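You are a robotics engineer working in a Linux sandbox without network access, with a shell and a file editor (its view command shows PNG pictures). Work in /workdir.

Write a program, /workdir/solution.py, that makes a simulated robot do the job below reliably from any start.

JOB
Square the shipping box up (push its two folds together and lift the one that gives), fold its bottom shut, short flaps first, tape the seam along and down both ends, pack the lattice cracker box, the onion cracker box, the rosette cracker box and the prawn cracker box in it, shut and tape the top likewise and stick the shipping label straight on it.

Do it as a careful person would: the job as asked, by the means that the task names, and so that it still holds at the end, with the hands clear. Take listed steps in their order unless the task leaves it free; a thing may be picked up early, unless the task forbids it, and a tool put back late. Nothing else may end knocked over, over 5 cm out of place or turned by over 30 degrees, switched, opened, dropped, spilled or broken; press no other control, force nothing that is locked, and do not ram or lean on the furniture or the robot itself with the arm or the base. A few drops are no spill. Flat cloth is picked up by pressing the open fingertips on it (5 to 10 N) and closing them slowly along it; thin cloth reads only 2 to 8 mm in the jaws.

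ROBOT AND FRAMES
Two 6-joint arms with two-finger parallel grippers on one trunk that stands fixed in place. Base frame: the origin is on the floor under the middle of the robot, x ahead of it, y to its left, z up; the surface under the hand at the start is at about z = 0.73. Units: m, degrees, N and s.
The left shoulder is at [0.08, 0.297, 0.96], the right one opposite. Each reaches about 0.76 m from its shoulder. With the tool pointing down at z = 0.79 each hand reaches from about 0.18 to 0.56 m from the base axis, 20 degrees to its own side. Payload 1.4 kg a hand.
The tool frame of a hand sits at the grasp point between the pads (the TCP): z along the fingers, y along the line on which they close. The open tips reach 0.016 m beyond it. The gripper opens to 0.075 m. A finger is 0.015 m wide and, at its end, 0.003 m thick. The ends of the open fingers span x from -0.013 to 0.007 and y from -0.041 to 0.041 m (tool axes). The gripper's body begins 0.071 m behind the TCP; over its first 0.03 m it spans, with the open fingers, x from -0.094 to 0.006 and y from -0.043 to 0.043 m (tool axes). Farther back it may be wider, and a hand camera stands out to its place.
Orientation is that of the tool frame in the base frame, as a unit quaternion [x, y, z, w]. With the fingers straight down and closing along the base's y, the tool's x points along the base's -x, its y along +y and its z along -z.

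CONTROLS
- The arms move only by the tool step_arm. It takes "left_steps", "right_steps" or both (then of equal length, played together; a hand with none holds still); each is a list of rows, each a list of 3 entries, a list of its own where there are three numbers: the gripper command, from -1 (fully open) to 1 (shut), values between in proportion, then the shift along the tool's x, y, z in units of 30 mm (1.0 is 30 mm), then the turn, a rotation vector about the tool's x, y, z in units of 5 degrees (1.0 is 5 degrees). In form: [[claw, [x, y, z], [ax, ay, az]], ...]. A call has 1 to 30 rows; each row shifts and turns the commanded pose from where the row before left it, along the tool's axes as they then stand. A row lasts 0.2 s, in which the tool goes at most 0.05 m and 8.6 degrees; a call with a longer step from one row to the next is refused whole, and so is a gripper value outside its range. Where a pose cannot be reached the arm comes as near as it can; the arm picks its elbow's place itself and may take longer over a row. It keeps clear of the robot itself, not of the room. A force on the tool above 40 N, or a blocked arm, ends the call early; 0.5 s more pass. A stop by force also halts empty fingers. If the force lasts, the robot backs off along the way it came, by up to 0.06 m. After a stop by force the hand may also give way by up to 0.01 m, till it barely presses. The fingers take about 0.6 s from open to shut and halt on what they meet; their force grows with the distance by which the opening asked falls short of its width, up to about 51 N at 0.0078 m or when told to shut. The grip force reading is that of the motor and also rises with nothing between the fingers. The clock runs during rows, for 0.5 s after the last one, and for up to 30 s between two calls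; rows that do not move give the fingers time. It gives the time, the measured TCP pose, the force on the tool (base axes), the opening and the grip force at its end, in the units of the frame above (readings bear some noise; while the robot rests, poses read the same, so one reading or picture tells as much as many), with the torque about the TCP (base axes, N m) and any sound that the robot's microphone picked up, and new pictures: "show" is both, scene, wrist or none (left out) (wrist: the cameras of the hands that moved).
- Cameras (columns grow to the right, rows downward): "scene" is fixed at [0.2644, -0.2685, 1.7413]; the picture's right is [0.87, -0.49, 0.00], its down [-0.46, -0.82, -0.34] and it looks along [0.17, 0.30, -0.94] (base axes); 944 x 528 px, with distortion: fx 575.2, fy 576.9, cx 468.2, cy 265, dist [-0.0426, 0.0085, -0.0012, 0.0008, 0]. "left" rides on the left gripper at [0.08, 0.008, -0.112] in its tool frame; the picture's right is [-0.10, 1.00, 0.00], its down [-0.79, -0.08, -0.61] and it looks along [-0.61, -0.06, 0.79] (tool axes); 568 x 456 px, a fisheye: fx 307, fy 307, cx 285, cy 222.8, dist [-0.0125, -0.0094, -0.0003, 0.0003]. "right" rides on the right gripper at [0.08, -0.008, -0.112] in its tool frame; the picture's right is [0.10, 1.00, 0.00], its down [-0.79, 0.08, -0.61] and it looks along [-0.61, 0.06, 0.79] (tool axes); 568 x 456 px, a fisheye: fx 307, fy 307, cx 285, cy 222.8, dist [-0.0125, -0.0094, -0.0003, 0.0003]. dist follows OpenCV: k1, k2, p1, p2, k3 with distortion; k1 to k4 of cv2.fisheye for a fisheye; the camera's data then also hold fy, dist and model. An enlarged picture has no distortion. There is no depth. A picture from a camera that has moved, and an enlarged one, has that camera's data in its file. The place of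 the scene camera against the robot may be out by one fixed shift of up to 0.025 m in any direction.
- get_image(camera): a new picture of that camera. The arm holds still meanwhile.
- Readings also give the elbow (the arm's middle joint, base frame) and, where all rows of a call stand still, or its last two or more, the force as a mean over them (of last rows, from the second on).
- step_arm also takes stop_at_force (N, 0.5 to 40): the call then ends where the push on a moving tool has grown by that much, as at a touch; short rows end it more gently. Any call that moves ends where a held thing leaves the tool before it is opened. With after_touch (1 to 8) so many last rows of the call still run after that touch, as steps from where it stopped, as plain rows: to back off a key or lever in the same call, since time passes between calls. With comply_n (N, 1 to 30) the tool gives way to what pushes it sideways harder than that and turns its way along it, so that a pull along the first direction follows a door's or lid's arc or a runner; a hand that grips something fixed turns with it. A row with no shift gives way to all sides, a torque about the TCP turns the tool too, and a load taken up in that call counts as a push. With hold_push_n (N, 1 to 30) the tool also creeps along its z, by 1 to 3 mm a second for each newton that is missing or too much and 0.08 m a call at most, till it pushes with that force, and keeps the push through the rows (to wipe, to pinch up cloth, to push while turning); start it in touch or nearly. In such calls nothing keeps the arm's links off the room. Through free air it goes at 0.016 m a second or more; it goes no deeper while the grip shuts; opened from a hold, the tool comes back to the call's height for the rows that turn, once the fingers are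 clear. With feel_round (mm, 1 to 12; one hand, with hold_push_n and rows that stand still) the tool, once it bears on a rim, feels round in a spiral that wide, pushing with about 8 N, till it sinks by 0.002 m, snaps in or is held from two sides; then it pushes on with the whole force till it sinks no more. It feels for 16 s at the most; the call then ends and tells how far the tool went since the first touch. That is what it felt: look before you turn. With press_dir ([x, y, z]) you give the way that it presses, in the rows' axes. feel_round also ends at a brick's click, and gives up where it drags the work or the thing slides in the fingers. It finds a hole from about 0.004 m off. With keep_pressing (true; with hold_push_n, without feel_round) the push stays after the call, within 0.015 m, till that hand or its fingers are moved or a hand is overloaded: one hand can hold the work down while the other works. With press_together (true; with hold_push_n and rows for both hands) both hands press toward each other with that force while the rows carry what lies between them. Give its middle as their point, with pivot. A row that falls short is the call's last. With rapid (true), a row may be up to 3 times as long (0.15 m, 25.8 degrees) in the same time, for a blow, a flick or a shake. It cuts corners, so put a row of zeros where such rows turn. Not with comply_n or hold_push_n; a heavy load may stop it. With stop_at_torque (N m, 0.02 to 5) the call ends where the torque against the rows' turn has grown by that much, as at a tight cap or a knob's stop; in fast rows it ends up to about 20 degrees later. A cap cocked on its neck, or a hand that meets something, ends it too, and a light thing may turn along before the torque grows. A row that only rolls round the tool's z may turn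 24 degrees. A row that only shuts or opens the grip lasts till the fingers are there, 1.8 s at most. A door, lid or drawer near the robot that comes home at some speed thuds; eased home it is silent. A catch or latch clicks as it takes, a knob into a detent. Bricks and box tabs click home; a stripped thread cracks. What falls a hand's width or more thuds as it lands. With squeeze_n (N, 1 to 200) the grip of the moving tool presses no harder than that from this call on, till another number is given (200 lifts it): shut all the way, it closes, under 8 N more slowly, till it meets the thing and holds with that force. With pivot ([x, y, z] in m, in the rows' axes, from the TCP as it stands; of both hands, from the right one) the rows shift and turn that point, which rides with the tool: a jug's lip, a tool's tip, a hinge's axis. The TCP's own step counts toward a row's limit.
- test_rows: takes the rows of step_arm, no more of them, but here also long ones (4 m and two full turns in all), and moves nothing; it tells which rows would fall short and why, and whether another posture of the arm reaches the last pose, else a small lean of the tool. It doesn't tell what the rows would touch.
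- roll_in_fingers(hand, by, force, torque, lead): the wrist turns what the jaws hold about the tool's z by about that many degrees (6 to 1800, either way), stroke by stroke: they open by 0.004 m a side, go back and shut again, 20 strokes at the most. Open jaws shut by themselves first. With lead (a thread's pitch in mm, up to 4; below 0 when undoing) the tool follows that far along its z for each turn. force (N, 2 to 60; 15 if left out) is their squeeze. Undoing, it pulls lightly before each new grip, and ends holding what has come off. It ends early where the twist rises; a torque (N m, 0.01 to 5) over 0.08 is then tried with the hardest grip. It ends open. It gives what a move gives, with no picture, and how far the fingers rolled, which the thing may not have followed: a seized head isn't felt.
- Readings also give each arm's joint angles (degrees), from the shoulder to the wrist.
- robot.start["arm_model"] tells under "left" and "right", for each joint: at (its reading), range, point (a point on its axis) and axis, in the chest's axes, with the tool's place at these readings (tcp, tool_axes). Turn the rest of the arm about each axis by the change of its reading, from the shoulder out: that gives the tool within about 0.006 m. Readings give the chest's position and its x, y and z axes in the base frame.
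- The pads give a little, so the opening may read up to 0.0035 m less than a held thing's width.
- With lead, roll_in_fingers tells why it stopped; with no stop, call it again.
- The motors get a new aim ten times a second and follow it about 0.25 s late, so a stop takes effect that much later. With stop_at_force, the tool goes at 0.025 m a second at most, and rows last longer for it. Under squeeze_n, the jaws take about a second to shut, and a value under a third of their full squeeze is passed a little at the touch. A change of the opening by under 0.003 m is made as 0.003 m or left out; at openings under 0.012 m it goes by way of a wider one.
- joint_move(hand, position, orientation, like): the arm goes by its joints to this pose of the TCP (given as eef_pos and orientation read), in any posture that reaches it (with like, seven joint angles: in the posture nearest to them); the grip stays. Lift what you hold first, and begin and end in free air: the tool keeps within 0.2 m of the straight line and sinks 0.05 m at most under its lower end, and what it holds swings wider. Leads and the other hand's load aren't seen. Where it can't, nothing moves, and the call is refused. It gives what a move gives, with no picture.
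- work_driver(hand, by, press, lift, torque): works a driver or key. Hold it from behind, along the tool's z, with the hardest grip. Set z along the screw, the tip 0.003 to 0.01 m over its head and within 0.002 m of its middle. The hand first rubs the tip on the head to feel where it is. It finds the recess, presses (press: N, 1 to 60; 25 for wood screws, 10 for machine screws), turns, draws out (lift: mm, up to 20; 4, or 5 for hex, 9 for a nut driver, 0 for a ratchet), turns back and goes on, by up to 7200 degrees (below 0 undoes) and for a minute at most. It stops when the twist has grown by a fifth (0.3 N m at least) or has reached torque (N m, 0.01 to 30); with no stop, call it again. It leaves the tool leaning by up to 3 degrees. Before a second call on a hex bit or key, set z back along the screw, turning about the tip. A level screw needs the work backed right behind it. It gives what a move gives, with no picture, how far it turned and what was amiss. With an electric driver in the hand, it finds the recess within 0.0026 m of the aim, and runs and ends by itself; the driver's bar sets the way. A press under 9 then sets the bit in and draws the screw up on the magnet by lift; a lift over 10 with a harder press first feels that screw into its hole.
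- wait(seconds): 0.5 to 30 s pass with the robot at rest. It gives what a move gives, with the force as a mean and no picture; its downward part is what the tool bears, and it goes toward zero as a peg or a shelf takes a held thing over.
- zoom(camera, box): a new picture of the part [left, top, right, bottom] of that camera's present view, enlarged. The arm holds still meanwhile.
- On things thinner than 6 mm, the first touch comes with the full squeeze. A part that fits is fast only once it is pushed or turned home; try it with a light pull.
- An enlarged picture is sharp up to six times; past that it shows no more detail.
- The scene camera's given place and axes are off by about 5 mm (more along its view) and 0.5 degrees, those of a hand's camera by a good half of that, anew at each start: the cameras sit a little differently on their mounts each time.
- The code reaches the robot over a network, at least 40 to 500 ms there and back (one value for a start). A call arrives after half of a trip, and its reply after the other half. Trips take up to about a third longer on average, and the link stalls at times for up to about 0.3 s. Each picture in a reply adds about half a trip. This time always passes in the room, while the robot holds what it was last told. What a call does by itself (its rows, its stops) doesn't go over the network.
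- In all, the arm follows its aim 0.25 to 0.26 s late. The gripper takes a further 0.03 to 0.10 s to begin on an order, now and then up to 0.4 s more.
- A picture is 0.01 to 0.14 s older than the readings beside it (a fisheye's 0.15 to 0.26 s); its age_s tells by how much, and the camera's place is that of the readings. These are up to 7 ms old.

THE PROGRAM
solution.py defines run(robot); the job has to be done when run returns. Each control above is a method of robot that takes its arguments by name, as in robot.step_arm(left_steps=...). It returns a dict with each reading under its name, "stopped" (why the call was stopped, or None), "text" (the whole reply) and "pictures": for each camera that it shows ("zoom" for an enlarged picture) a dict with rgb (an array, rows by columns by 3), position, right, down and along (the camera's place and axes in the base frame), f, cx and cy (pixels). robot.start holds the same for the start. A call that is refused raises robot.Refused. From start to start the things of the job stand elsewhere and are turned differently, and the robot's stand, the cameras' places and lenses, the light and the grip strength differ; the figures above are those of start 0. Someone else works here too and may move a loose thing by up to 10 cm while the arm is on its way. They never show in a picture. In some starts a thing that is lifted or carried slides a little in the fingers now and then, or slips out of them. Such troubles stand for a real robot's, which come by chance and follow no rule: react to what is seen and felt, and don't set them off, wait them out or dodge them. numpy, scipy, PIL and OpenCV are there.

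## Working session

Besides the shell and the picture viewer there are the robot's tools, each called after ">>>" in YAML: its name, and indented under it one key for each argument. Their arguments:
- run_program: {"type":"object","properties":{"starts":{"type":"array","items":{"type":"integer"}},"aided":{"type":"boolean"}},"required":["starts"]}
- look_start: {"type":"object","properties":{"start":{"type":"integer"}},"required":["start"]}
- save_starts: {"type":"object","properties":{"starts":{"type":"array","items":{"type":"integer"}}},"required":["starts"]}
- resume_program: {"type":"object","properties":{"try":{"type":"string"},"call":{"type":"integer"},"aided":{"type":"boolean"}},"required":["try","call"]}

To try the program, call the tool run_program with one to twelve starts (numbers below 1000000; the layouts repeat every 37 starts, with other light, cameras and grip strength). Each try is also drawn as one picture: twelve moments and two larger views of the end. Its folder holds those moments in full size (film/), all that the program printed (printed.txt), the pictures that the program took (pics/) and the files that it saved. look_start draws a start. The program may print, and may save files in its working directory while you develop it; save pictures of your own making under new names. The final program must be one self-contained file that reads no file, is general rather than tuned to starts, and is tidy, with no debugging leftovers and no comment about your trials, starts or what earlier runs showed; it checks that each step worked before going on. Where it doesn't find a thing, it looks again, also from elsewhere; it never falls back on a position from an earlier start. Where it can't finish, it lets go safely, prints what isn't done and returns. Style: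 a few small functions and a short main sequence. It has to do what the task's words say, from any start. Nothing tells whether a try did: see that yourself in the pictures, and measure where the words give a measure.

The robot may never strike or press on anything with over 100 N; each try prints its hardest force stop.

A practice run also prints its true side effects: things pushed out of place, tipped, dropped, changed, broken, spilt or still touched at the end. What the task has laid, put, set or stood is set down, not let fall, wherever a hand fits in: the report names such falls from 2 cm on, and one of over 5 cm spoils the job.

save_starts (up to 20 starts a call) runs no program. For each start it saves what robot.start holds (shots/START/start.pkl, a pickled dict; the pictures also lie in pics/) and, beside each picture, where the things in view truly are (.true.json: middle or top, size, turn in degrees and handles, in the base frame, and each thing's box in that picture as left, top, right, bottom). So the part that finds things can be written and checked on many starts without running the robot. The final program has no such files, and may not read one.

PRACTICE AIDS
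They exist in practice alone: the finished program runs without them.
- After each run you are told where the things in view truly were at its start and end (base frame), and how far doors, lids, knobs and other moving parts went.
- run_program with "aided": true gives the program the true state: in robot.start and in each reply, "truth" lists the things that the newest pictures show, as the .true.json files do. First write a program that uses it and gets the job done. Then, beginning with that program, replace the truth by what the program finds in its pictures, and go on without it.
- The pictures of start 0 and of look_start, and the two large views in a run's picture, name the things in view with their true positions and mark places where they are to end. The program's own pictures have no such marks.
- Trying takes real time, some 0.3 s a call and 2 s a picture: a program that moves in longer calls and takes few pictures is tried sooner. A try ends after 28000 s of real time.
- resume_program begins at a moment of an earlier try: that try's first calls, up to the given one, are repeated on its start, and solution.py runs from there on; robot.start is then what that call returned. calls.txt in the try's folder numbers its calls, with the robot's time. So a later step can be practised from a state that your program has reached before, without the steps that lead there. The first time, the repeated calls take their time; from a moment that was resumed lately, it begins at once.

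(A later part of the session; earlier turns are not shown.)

```bash
cd /workdir; cut -c1-150 runs/132_start47/log.txt | head -22; cut -c1-150 runs/133_start41/log.txt | head -50
```

```text
== 3 fold_short_flaps #0 t=313
 #4 take (0.413,-0.078,-69) mv2 40[-1,-1,2,-2] 82 T38[0,-0,0,1] e9,15,-0/2 l-0,-0,-0 r-1,0,0  spot (0.404,-0.064,-92) 15
 #16 fold_shor (0.366,-0.123,-92) mv7 39[-1,-0,-7,2] 73 T38[0,-0,-4,1] e13,16,-4/2 l-2,-1,-2 r1,-0,-1 
 #27 square (0.399,-0.112,-96) mv22 63[-0,-0,-7,2] 37/64 T62[0,1,-3,1] e19,4,-7/-3 l-2,-0,-1 r-0,0,0 
  #29 L1791  r4,1,1 f1,1,2 T67[0,2,-3,1] @37,-25,7/4,1,3 F -5,101,60 18,40,60
  #30 L1768  r-2,1,2 f2,-0,-1 l1,-2,-0 f-1,-1,1 T81[0,4,-3,1] @19,-22,7/4,1,2 F -8,98,61 -0,33,60
  #31 L1768  r0,-2,-1 f3,-1,0 l2,-2,-0 f-3,0,-0 T85[0,10,-4,1] @12,-22,6/3,1,3 F -16,96,58 -13,31,57
  #32 L1768  r4,-4,-1 f4,1,3 l1,0,0 f-4,0,-0 T85[0,21,-5,1] @11,-21,4/2,1,3 F -25,92,57 -24,27,55
  #33 L1768  r-1,1,0 f4,1,3 l0,1,0 f-3,0,1 T85[0,24,-5,1] @10,-20,4/2,1,4 F -29,96,59 -27,31,55
  #34 L1768  r3,-1,1 f5,-0,2 l0,1,0 f-2,1,-1 T85[0,32,-6,-0] @10,-20,4/1,1,3 F -36,95,55 -35,31,52
 #37 look (0.408,-0.071,-94) mv7 91[0,31,-6,4] 66/51 T85[0,32,-6,-0] e17,13,-4/-1 l-1,0,-2 r-1,0,-2 
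  #38 L1768  r3,-4,-5 f4,1,3 l-0,2,0 f-2,2,-0 T86[0,51,-6,-2] @9,-19,3/1,1,4 F -50,95,43 -50,30,40
  #39 L1768  r1,-4,-6 f4,-2,1 l-0,2,-0 f-3,-0,-1 T86[0,52,-6,-2] @9,-19,3/1,1,3 F -52,96,42 -52,31,39
  #40 L1768  r-1,-2,-2 f3,-3,-0 l-0,2,0 f-2,1,-0 T86[0,52,-6,-2] @9,-19,3/1,1,3 F -55,98,46 -54,33,42
  #41 L1768  r3,-6,6 f5,-2,3 l-1,3,-0 f-3,1,-2 T86[0,56,-8,-2] @8,-17,2/0,1,4 F -58,98,44 -57,33,39
  #42 L1768  r-3,-6,7 f3,-3,7 l-3,7,0 f-2,2,-2 T87[0,79,-9,-2] @2,-13,3/0,1,5 F -66,105,29 -68,40,22
  #43 L1801  r-21,17,24 f-5,-2,5 l3,-0,-2 f2,-1,-4 T87[0,133,-7,-1] @20,-27,1/0,0,1 F -64,156,-22 -63,94,-40
  #44 L1804  r-11,9,9 f-7,1,7 l6,-5,-2 f6,1,-1 T86[0,143,-6,-2] @27,-34,0/-0,-0,-1 F -63,156,-38 -58,93,-54
  #45 L1804  r-9,12,6 f-7,3,7 l6,-5,-3 f7,1,-1 T85[0,148,-6,-2] @28,-35,0/0,0,-1 F -59,155,-42 -53,93,-58
  #46 L1804  r-6,9,4 f-8,1,5 l5,-5,-2 f9,1,-3 T85[0,149,-6,-2] @28,-37,1/-0,0,-1 F -58,155,-43 -52,92,-59
  #47 L1804  r-6,9,5 f-8,2,4 l3,-5,-1 f8,-1,-2 T85[0,150,-6,-2] @28,-38,1/-1,-0,-2 F -59,155,-43 -52,92,-59

== 3 fold_short_flaps #0 t=308
 #4 take (0.420,-0.061,-71) mv5 43[-1,3,3,-3] 67 T41[0,-0,0,1] e14,9,-0/1 l-1,-1,-0 r-0,1,-1  spot (0.428,-0.064,-92) 14
 #16 fold_shor (0.385,-0.123,-94) mv15 43[-1,-0,-4,0] 55/54 T41[0,-0,-3,1] e17,11,-3/1 l-4,-2,0 r0,1,-1 
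 #27 square (0.412,-0.102,-92) mv9 64[1,0,-5,3] 54/16 T62[0,2,-3,1] e19,8,-4/2 l-1,0,-1 r-2,2,-1 
  #29 L1791  r7,4,1 f0,3,2 T70[0,3,-3,1] @38,-24,5/2,-0,-3 F -8,102,60 17,42,57
  #30 L1768  r-2,3,2 f2,4,2 l1,-1,-1 f-1,-2,0 T85[0,5,-2,1] @22,-20,6/1,-2,-4 F -12,100,58 -1,35,54
  #31 L1768  r1,-4,3 f3,-0,2 l2,-1,-0 f-4,-0,-1 T90[0,11,-3,1] @12,-20,5/2,-1,-2 F -17,93,62 -15,28,59
  #32 L1768  r1,-5,-3 f3,-1,2 l1,-1,-0 f-3,-0,-1 T90[0,12,-3,1] @8,-19,4/2,0,-2 F -16,91,57 -14,26,56
  #33 L1768  r3,-1,-1 f5,1,3 l1,-1,-0 f-4,-1,-1 T90[0,24,-4,1] @8,-18,3/1,1,-1 F -29,94,58 -27,29,55
  #34 L1768  r2,-2,-2 f4,0,2 l1,0,-0 f-4,0,-1 T89[0,37,-5,1] @7,-17,3/1,1,-1 F -41,95,52 -38,30,49
 #37 look (0.422,-0.065,-92) mv2 90[-1,32,-4,1] 46/21/14/38 T89[0,37,-5,1] e18,9,-3/2 l0,0,-1 r-1,1,-2 
  #38 L1768  r5,-3,-4 f4,0,3 l-0,2,-0 f-3,-0,-1 T89[0,51,-5,1] @7,-16,2/0,1,-1 F -53,94,45 -51,29,41
  #39 L1768  r-2,-1,-2 f5,0,2 l-0,2,0 f-3,1,-1 T88[0,54,-5,1] @8,-16,2/0,1,-1 F -62,94,48 -58,29,43
  #40 L1768  r1,-7,2 f4,-0,4 l-1,2,-0 f-4,1,-0 T87[0,63,-6,-0] @8,-16,2/-0,1,-1 F -68,94,41 -64,29,36
  #41 L1768  r-2,-8,5 f3,-3,5 l-3,7,0 f-3,2,-1 T87[0,81,-7,-2] @5,-10,2/0,1,-0 F -75,98,26 -72,33,21
  #42 L1801  r-18,16,27 f-6,-1,7 l-3,5,-1 f4,2,-4 T87[0,135,-6,-1] @12,-15,2/0,1,-2 F -63,139,-19 -58,77,-38
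  #43 L1804  r1,4,-1 f-5,-1,6 l7,-8,-3 f6,-0,-4 T86[0,146,-5,-1] @29,-33,0/-0,-0,-5 F -72,152,-49 -61,90,-64
  #44 L1804  r-4,11,-2 f-7,3,5 l6,-9,-3 f7,-2,-2 T85[0,149,-4,-1] @31,-36,0/0,-0,-6 F -70,150,-51 -58,89,-66
  #45 L1804  r-2,8,1 f-8,3,1 l5,-10,-2 f7,-1,-0 T85[0,149,-3,-1] @32,-39,2/-0,-1,-7 F -70,150,-50 -57,88,-65
  #46 L1805  r2,-1,-5 f-1,-1,-1 l3,-7,-2 f1,-1,1 T87[0,118,-4,-1] @21,-32,1/-0,-1,-4 F -14,114,75 -6,49,71
 #49 look (0.409,-0.076,-94) mv16 87[-2,91,-2,-2] 57/48/61/50 T87[0,118,-4,-1] e19,8,-0/1 l-2,-1,-1 r-2,2,1 
 #53 take (0.406,-0.075,-95) mv3 87[-3,89,-1,-5] 51/16 T87[0,118,-4,-1] e15,8,-0/1 l-2,-0,-2 r-2,0,-1 
  #60 L1791  l-3,-3,2 f-0,-1,-2 T88[0,84,-1,-3] @6,-17,1/-0,0,-1 F -35,178,66 -34,172,66
  #61 L1768  l3,0,2 f-2,-3,-1 r-1,1,-0 f1,2,2 T88[4,84,-1,-3] @6,-16,1/-0,0,-1 F -35,177,66 -35,172,66
  #62 L1768  l-1,3,2 f-4,-0,-0 r-2,0,0 f2,0,2 T91[9,84,-1,-3] @11,-16,1/-0,0,-1 F -35,178,66 -35,173,66
  #63 L1768  l-6,0,-0 f-4,1,3 r-2,0,0 f3,0,1 T92[16,84,-1,-3] @13,-16,1/-0,0,-1 F -35,179,66 -35,174,66
  #64 L1768  l-1,0,-1 f-5,-2,2 r0,-0,-0 f2,-2,0 T92[20,84,-1,-3] @15,-16,0/0,0,-1 F -35,179,66 -35,174,66
  #65 L1768  l1,1,-2 f-3,1,2 r0,-0,0 f1,-2,0 T92[32,84,-1,-3] @15,-16,1/0,0,-1 F -34,180,66 -34,174,66
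 #68 look (0.409,-0.085,-94) mv7 92[32,89,-4,-3] 80/37 T92[32,84,-1,-3] e21,7,-1/2 l-2,1,-1 r-3,1,-1 
  #69 L1768  l-5,0,-3 f-5,1,3 r1,-0,0 f2,-3,1 T92[43,84,-1,-3] @16,-18,1/0,0,-0 F -34,180,66 -34,175,66
  #70 L1768  l-2,-0,-4 f-6,0,0 r1,-0,0 f3,-1,-0 T92[46,84,-1,-3] @16,-18,1/0,0,-0 F -34,181,66 -34,175,66
  #71 L1768  l-3,0,-1 f-4,1,4 r1,1,-0 f3,0,1 T92[58,84,-1,-4] @16,-18,1/0,0,-0 F -34,182,65 -34,176,66
  #72 L1768  l0,0,1 f-2,3,4 r1,1,-0 f2,-1,2 T92[82,84,-1,-4] @16,-18,0/0,0,-0 F -34,182,65 -34,176,66
  #73 L1801  l-8,1,7 f2,-1,1 r4,2,-0 f-2,1,0 T88[166,84,-1,-3] @9,-14,1/-0,-0,-2 F -34,178,66 -33,172,66
  #74 L1805  l1,-1,-9 f0,-0,-2 r2,2,0 f2,2,0 T88[106,84,-1,-3] @8,-13,1/-0,-0,-2 F -35,177,66 -35,171,66
 #77 look (0.413,-0.078,-95) mv8 89[97,84,-3,-3] 81/60 T88[106,84,-1,-3] e21,9,-1/1 l-2,-2,-1 r-2,1,-1 
 #81 take (0.415,-0.078,-94) mv2 88[90,84,-4,-2] 84 T88[106,84,-1,-3] e23,9,-1/2 l-3,-2,1 r-2,2,-1 
 #94 fold_shor (0.412,-0.081,-95) mv3 88[91,87,-3,56] 76 T88[87,89,-1,57] e22,9,-1/2 l-3,-2,-0 r-2,1,-2 
== 4 fold_long_flaps #94 t=431
```

```bash
cd /workdir; sed -n '1,/^def carton/p' src/c_vision.py | head -262; cat /tmp/t2.py
```

```text
# ---------------------------------------------------------------- seeing
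# A model is an array of faces, each (middle, half side, half side), and the colour that each face has.

def ramp(v, zero, one):
    return np.clip((v - zero) / (one - zero), 0, 1)


COLOURS = dict(  # of a = ln(red / green), b = ln(green / blue) and v = ln(brightness), each less the table's
    card=lambda a, b, v: ramp(a + 0.5 * b, 0.1, 0.2) * ramp(b, -0.02, 0.06),
    table=lambda a, b, v: ramp(abs(a), 0.12, 0.08) * ramp(b - a, -0.035, -0.01) * ramp(b, 0.25, 0.15) * ramp(v, -0.9, -0.6),
    beyond=lambda a, b, v: 1 - COLOURS["table"](a, b, v),
    paper=lambda a, b, v: ramp(b - a, -0.04, -0.07) * ramp(abs(a + 0.035), 0.085, 0.05) * ramp(v, -0.8, -0.6),
    label=lambda a, b, v: COLOURS["paper"](a, b, v) * ramp(v, -0.55, -0.35),
    feeder=lambda a, b, v: np.maximum(COLOURS["dark"](a, b, v), COLOURS["paper"](a, b, 0) * ramp(v, -0.35, -0.55)),
    band=lambda a, b, v: ramp(b - a, -0.03, -0.07) * ramp(abs(a - 0.11), 0.24, 0.17) * ramp(abs(b), 0.16, 0.09) * ramp(v, -1, -0.7),
    lattice=lambda a, b, v: ramp(a, 0.28, 0.42) * ramp(b - 0.3 * a, 0, 0.1),
    onion=lambda a, b, v: ramp(b - a, 0.15, 0.35) * ramp(a, -0.04, -0.14),
    rosette=lambda a, b, v: ramp(a - b, 0.25, 0.45) * ramp(b + 0.25 * a, 0, -0.07),
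    prawn=lambda a, b, v: ramp(-a - b, 0.32, 0.52) * ramp(b, -0.1, -0.25),
    red=lambda a, b, v: ramp(a - np.maximum(1.5 * b, -2 * b), 0.2, 0.4),
    roll=lambda a, b, v: ramp(a + b, 0.35, 0.55) * ramp(b - 0.5 * a, 0, 0.1),
    dark=lambda a, b, v: ramp(v, -0.7, -1) * ramp(np.hypot(a, b), 0.3, 0.22))


def camera_pose(picture):
    u, _, v = np.linalg.svd(np.array([picture["right"], picture["down"], picture["along"]]).T)
    return pose(picture["position"], u @ v)


class View:
    """A picture, its camera's pose, how uncertain that is, and which pixels the robot leaves free."""

    def __init__(self, picture, T, spread, tone=0.):
        self.picture, self.T, self.spread = picture, T, np.repeat(spread, 3)
        logs = np.log(cv2.GaussianBlur(picture["rgb"].astype(np.float32), (0, 0), 1.1) + 4)
        self.tones = np.stack([logs[..., 0] - logs[..., 1], logs[..., 1] - logs[..., 2], logs.mean(-1)], -1) - np.float32(tone)
        self.size = np.array(logs.shape[1::-1])
        self.free = np.ones(logs.shape[:2], np.float32)

    def pixels(self, P):
        """Where points, given in the camera's frame, show in the picture."""
        p = self.picture
        k = p.get("dist", np.zeros(5))
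        if p.get("model") == "fisheye":
            r = length(P[:, :2]) + 1e-12
            t = np.minimum(np.arctan2(r, P[:, 2]), 1.5)
            xy = P[:, :2] * (t * np.polyval(np.r_[k[::-1], 1], t * t) / r)[:, None]
        else:
            xy = np.clip(P[:, :2] / np.maximum(P[:, 2:], 1e-3), -1.6, 1.6)
            r = (xy * xy).sum(1, keepdims=True)
            xy = xy * (1 + k[0] * r + k[1] * r * r + 2 * xy @ [[k[3]], [k[2]]]) + r * [k[3], k[2]]
        return xy * [p["f"], p.get("fy", p["f"])] + [p["cx"], p["cy"]]

    def hide(self, points):
        P = place(inverse(self.T), points)
        P = P[P[:, 2] > 0.1 * length(P)]
        if len(P) > 2:
            cv2.fillConvexPoly(self.free, cv2.convexHull(self.pixels(P).astype(np.int32)), 0)

    def without(self, blocks):
        """A copy in which these blocks count as hidden."""
        view = copy.copy(self)
        view.free = self.free.copy()
        for T, half in blocks:
            view.hide(place(T, grid(*[np.linspace(-1, 1, 4)] * 3) * half))
        return view

    def covered(self, blocks, colour, point):
        """The area, as far off as the point, on which blocks cover this colour, less that on which they cover others."""
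        inside = (self.free - self.without(blocks).free) * self.usable([colour])
        return (inside * (2 * self.colour(colour) - 1)).sum() * (length(point - self.T[:3, 3]) / self.picture["f"]) ** 2

    def shows(self, P):
        """The share of the points that fall on free pixels."""
        uv = self.pixels(place(inverse(self.T), P))
        u, v = uv[((uv > 0) & (uv < self.size)).all(1)].astype(int).T
        return self.free[v, u].sum() / len(P)

    def hide_arm(self, arm, own):
        """Marks what an arm covers; of the camera's own arm, the gripper and the rim of the lens."""
        centres, radii = arm.spheres()
        parts = [range(18), (18, 19, 22, 23), (20, 21), (24, 25, 26), range(26, 31)] * (not own) + [range(31, len(radii))]
        ball = unit(grid(*[(-1, 1e-3, 1)] * 3))
        for part in map(list, parts):
            self.hide((centres[part, None] + (radii[part, None, None] + 0.012 * (not own)) * ball).reshape(-1, 3))
        if own:
            gap = arm.width / 2
            hulls = [[(x, side * y, z) for back, z, thick in ((-0.015, 0.018, 0.006), (-0.055, -0.025, 0.014), (-0.094, -0.07, 0.03))
                      for x in (0.009, back) for y in (gap - 0.003, gap + thick)] for side in (1, -1)]
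            for P in map(np.array, hulls + [grid((0.008, -0.094), (-0.05, 0.05), (-0.069, -0.11))]):
                self.hide(place(self.T @ inverse(arm.mount), ((2 * P[:, None] + P) / 3).reshape(-1, 3)))
            v, u = np.indices(self.free.shape)
            self.free *= np.hypot(u - self.picture["cx"], v - self.picture["cy"]) < 295

    def colour(self, name):
        return COLOURS[name](*np.moveaxis(self.tones, -1, 0)).astype(np.float32)

    def usable(self, colours):
        """Dark pixels count as hidden by the robot unless something dark is sought."""
        return self.free if "feeder" in colours else self.free * (1 - self.colour("dark"))

    def layers(self, colours):
        return [self.colour(name) for name in colours] + [self.tones[..., 2].copy(), self.usable(colours)]


def moved(T, faces):
    out = faces @ T[:3, :3].T
    out[:, 0] += T[:3, 3]
    return out


def first_hit(faces, rays):
    """For each ray from the origin, the face that it meets first, or -1."""
    k = np.linalg.inv(faces.transpose(0, 2, 1) + 1e-9 * EYE) @ rays.T
    inside = (np.abs(k[:, 1:]) < k[:, :1]).all(1)
    return np.where(inside.any(0), np.where(inside, k[:, 0], 0).argmax(0), -1)


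def border(faces, step):
    """Points round each face: its number, the weights of its three rows, and the row that runs along there."""
    rows = []
    for (k, face), i, side in itertools.product(enumerate(faces), (1, 2), (-1, 1)):
        n = int(np.clip(2 * length(face[i]) / step, 2, 24))
        along = np.c_[(np.arange(n) + 0.5) / n * 2 - 1, np.full(n, side)]
        rows.append(np.c_[np.full(n, k), np.ones(n), np.roll(along, i - 1, 1), np.full(n, i)])
    rows = np.vstack(rows)
    return rows[:, 0].astype(int), rows[:, 1:4], rows[:, 4].astype(int)


class Edges:
    """The borders of a model that one view shows, and how their pixels move with the model's parameters."""

    def __init__(self, view, shapes, step, colour, spacing):
        faces = shapes[0]
        k, weights, row = border(faces, spacing)
        P, along = np.einsum("ni,nij->nj", weights, faces[k]), unit(faces[k, row])
        inward = unit(np.cross(P, along))
        inward *= 0.0015 * np.sign(((faces[k, 0] - P) * inward).sum(1, keepdims=True))
        uv = view.pixels(P)
        seen = (first_hit(faces, P + inward) == k) & (P[:, 2] > 0.02) & ((uv > 2) & (uv < view.size - 3)).all(1)
        k, weights, P, along, inward, uv = (v[seen] for v in (k, weights, P, along, inward, uv))
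        behind = first_hit(faces, P - inward)
        self.view, self.uv, self.face, self.colour = view, uv, k, colour[k]
        self.outline = (behind < 0) | (colour[behind] != colour[k])
        normal = unit((view.pixels(P + 1e-3 * along) - uv)[:, ::-1] * [1, -1] + 1e-12)
        across = ((view.pixels(P + inward) - uv) * normal).sum(1)
        self.normal, self.scale = normal * np.sign(across)[:, None], np.abs(across) / 0.0015 + 1
        self.motion = np.stack([(view.pixels(np.einsum("ni,nij->nj", weights, s[k])) - uv) / step for s in shapes[1:]], -1)
        self.slope = np.einsum("ni,nip->np", self.normal, self.motion)

    def strength(self, uv, layers, gap):
        """How much the pixels uv look like these borders."""
        def sample(p):
            p = np.clip(p, 0, self.view.size - 1).astype(np.float32)
            values = np.array([cv2.remap(layer, p, None, cv2.INTER_LINEAR) for layer in layers])
            return np.take_along_axis(values, self.colour[None, None], 0)[0], values[-2], values[-1]

        (inside, light, free), (outside, shade, free_too) = sample(uv + gap * self.normal), sample(uv - gap * self.normal)
        crease = 0.4 * inside * np.minimum(np.abs(light - shade) / 0.15, 1)
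        return np.minimum(free, free_too) * np.where(self.outline, inside - outside, crease)


class Fit:
    """Fits shape(x), an array of faces, to views, starting at most reach off.

    Leaves x, the nudges of the cameras, the covariance of both, how many points of the outline were found,
    and their share of those that should have been.
    """

    def __init__(self, shape, colours, guess, spread, views, reach=0.02, spacing=0.012):
        self.shape, self.views, self.spacing, self.n = shape, views, spacing, len(guess)
        names = sorted(set(colours))
        self.colour = np.array([names.index(name) for name in colours])
        self.guess = np.r_[guess, np.zeros(6 * len(views))]
        self.spread = np.concatenate([spread] + [view.spread for view in views])
        self.state, self.information = np.zeros(len(self.guess)), np.eye(len(self.guess))
        self.layers = {view: view.layers(names) for view in views}
        while reach > 0.002:
            self.scatter(reach)
            reach *= 0.55
        for window in (0.005, 0.004, 0.003, 0.002):
            self.polish(window)
        values = self.guess + self.state * self.spread
        self.x, self.nudges = values[:self.n], values[self.n:].reshape(-1, 6)
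        self.covariance = np.linalg.inv(self.information) * np.outer(self.spread, self.spread)

    def edges(self):
        values = self.guess + self.spread * (self.state + 1e-3 * np.eye(len(self.state) + 1, len(self.state), -1))
        shapes = [self.shape(v[:self.n]) for v in values[:self.n + 1]]
        found = []
        for i, view in enumerate(self.views):
            own = self.n + 6 * i + np.arange(6)
            eyes = [inverse(nudged(view.T, values[j, own])) for j in np.r_[0, own + 1]]
            edge = Edges(view, [moved(eyes[0], s) for s in shapes] + [moved(eye, shapes[0]) for eye in eyes[1:]],
                         1e-3, self.colour, self.spacing)
            columns = np.eye(len(self.state))[np.r_[np.arange(self.n), own]]
            edge.motion, edge.slope = edge.motion @ columns, edge.slope @ columns
            found += [edge] * (len(edge.uv) > 3)
        return found

    def scatter(self, reach):
        """Tries random changes of about this size on blurred pictures and keeps the best."""
        edges = self.edges()
        if not edges:
            return
        slope = np.vstack([e.slope / e.scale[:, None] for e in edges])
        stiffness, modes = np.linalg.eigh(slope.T @ slope / len(slope) * 4 / reach ** 2)
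        modes = modes / np.sqrt(1 + np.abs(stiffness)) * (stiffness > 0.05)
        gaps = [max(1.2, 0.3 * reach * np.median(e.scale)) for e in edges]
        blurred = [[cv2.GaussianBlur(m, (0, 0), 0.7 * gap) for m in self.layers[e.view]] for e, gap in zip(edges, gaps)]
        best = np.zeros(len(self.state))
        for size in (1, 0.6, 0.35):
            tries = best + size * RANDOM.normal(size=(300, len(best))) @ modes.T * (np.arange(300) > 0)[:, None]
            score = sum(e.strength(e.uv + np.moveaxis(e.motion @ tries.T, -1, 0), layers, gap).sum(1)
                        for e, layers, gap in zip(edges, blurred, gaps))
            best = tries[np.argsort(0.004 * len(slope) * ((self.state + tries) ** 2).sum(1) - score)[:8]].mean(0)
        self.state += best

    def polish(self, window):
        """Pulls each border point to the strongest edge beside it, by weighted least squares."""
        self.information, pull = np.eye(len(self.state)), -self.state
        self.hits, self.sought = np.zeros((2, len(self.colour)))
        for e in self.edges():
            offsets = np.linspace(-1, 1, 25)[:, None] * np.maximum(window * e.scale, 2)
            strength = e.strength(e.uv + offsets[..., None] * e.normal, self.layers[e.view], 1.5)
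            peak = np.maximum(strength - 0.7 * strength.max(0), 0) + 1e-9
            offset, noise = (peak * offsets).sum(0) / peak.sum(0), 0.7 + 0.001 * e.scale
            weight = np.maximum(strength.max(0), 0) / (1 + (offset / noise / 1.5) ** 2) / noise ** 2 / 3
            self.information += e.slope.T @ (weight[:, None] * e.slope)
            pull = pull + e.slope.T @ (weight * offset)
            u, v = np.clip(e.uv + np.array([[[-3]], [[3]]]) * e.normal, 0, e.view.size - 1).astype(int).T
            counts = e.outline & (self.layers[e.view][-1][v, u].min(1) > 0.5)
            np.add.at(self.sought, e.face, counts)
            np.add.at(self.hits, e.face, counts & (strength.max(0) > 0.3))
        self.state += np.linalg.solve(self.information, pull)
        self.share = self.hits.sum() / (self.sought.sum() + 5)


def search(views, model, z, spots, penalty=0.4, samples=150):
    """Yields spots at which the model's colours, seen from above, match the views, the best first."""
    faces, colours = model
    area, eye, cell, corner = length(np.cross(faces[:, 1], faces[:, 2])), np.array([-0.1, 0.01, 2]), 0.004, np.array([-0.3, -1.2])
    k = RANDOM.choice(len(faces), 3000, p=area / area.sum())
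    P = np.einsum("ni,nij->nj", np.c_[np.ones(len(k)), RANDOM.uniform(-1, 1, (len(k), 2))], faces[k])
    top = np.flatnonzero(first_hit(moved(pose(-eye), faces), P - eye) == k)[:samples]
    groups, maps = [(colours[face], round(height / 0.03)) for face, height in zip(k[top], P[top, 2])], []
    cells = grid(np.arange(1.5, 400, 4), np.arange(1.5, 500, 4), [0]) * cell + [*corner, z]
    for group in sorted(set(groups)):
        Q, match = P[top][[g == group for g in groups]], 0
        for view in views:
            uv = view.pixels(place(inverse(view.T), cells + Q[:, 2].mean() * Z)).astype(np.float32).reshape(100, 125, 2)
            evidence = ((1 + penalty) * view.colour(group[0]) - penalty) * view.usable(colours)
            match = match + cv2.remap(evidence, cv2.resize(uv, (500, 400)), None, cv2.INTER_LINEAR)
        maps.append((Q[:, :2], cv2.GaussianBlur(np.clip(match, -penalty, 1), (0, 0), 1.0)))

    def score(spots):
        total = 0
        for Q, match in maps:
            ij = np.round((spin(2, spots[:, 2])[:, :2, :2] @ Q.T + (spots[:, :2] - corner)[..., None]) / cell).astype(int)
            total = total + match[np.clip(ij[:, 0], 0, 399), np.clip(ij[:, 1], 0, 499)].sum(1)
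        return total

exec(open('/tmp/h2.py').read())
import re
def area(box,fit):
    out=[]
    for view,n in zip(fit.views,fit.nudges):
        v=copy.copy(view); v.T=nudged(view.T,n); v.free=view.usable(["card"])
        out.append(((v.free-v.without(box.blocks()).free)*(2*view.colour("card")-1)).sum()*(length((v.T-box.T)[:3,3])/v.picture["f"])**2*1e4)
    return np.array(out)
_F=Fit.__init__; LAST=[]
def _i(s,*a,**k): _F(s,*a,**k); LAST[:]=[s]
Fit.__init__=_i
class S: rig=None
def test(d,n,extra=lambda g:[]):
    g=pickle.load(open(f'{d}/look_{n}.pkl','rb')); vs=undump(d,g['views'])
    a=dict(zip(('reach','shear','bend','or_else'),g['a'])); a=dict(dict(reach=0.015,shear=2,bend=5,or_else=()),**a,**g['k']); out=[]
    for st in [{},*a['or_else'],*extra(g)]:
        b=Box(S(),g['T'],g['shear']); b.upper,b.lower=g['upper'],g['lower']; vars(b).update(st)
        sh=b.fit(vs,False,a['reach'],a['shear'],a['bend']); A=area(b,LAST[0]); out.append((sh,A,b))
    base=out[0][1]
    return ' | '.join('%.0f[%s] %.0f %s=%.0f'%(b.shear,','.join('%.0f'%u for u in b.upper),100*sh,','.join('%.0f'%x for x in A-base),(A-base).sum()) for sh,A,b in out)
if __name__=='__main__':
  for d in sys.argv[1:]:
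    d='/workdir/runs/'+d
    for l in open(d+'/log.txt'):
        m=re.match(r' #(\d+) (\w+) .*\] ([\d/]+) (T\S+)',l)
        if m and ('/' in m[3] or m[2]=='tape_seam'):
            ex=lambda g:[dict(upper=np.array([90,90,53,53.]))] if m[2]=='tape_seam' else [dict(upper=np.where(np.array(g['a'][2])==15,150,g['upper']))] if m[2]=='look' and len(g['a'][3])==2 else []
            print(d[-2:],m[1],m[2][:5],m[4],test(d,m[1],ex))
```

```bash
cd /workdir && wc -l src/*.py && cat dev/b.sh && cat dev/build.sh
```

```text
   162 src/a_geometry.py
   315 src/b_arms.py
   332 src/c_vision.py
   245 src/d_scene.py
   118 src/e_poses.py
   213 src/e_things.py
   348 src/f_box.py
   190 src/g_fold.py
   123 src/h_tape.py
    64 src/i_flip.py
    68 src/j_pack.py
    77 src/k_label.py
    95 src/x_main.py
   167 src/y_dev.py
    29 src/z_main.py
  2546 total
#!/bin/bash
# b.sh LAST_STEP [RUN FIRST_STEP]: dev build
cd /workdir/src; { cat [a-x]_*.py y_dev.py; echo "LAST_STEP = $1"; if [ -n "$2" ]; then echo "RESUME = ('$2', $3)"; else echo "RESUME = None"; fi; echo "TRACE.update('$TRACE'.split())"; [ -n "$EXTRA" ] && cat $EXTRA; cat z_main.py; } > ../solution.py; python3 -c "import ast;ast.parse(open('../solution.py').read())"
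if [ -n "$2" ]; then python3 - "$2" "$3" <<'P'
import sys,glob,pickle
for r in sys.argv[1].split(','):
  for f in sorted(glob.glob(f'/workdir/runs/{r}_start*/state_{sys.argv[2]}.pkl')):
    t=pickle.load(open(f,'rb'))['t']; d=f.rsplit('/',1)[0]
    L=[(abs(float(l.split()[1])-t),int(l.split()[0])) for l in open(d+'/calls.txt') if l.split()[0].isdigit()]
    print(d.split('/')[-1],'call',min(L)[1],end='; ')
print()
P
fi
#!/bin/bash
# build.sh [dev files]: src/[a-x]_*.py + the given files -> solution.py
cd /workdir/src; cat [a-x]_*.py "$@" > ../solution.py; python3 -c "import ast;ast.parse(open('../solution.py').read())"
```

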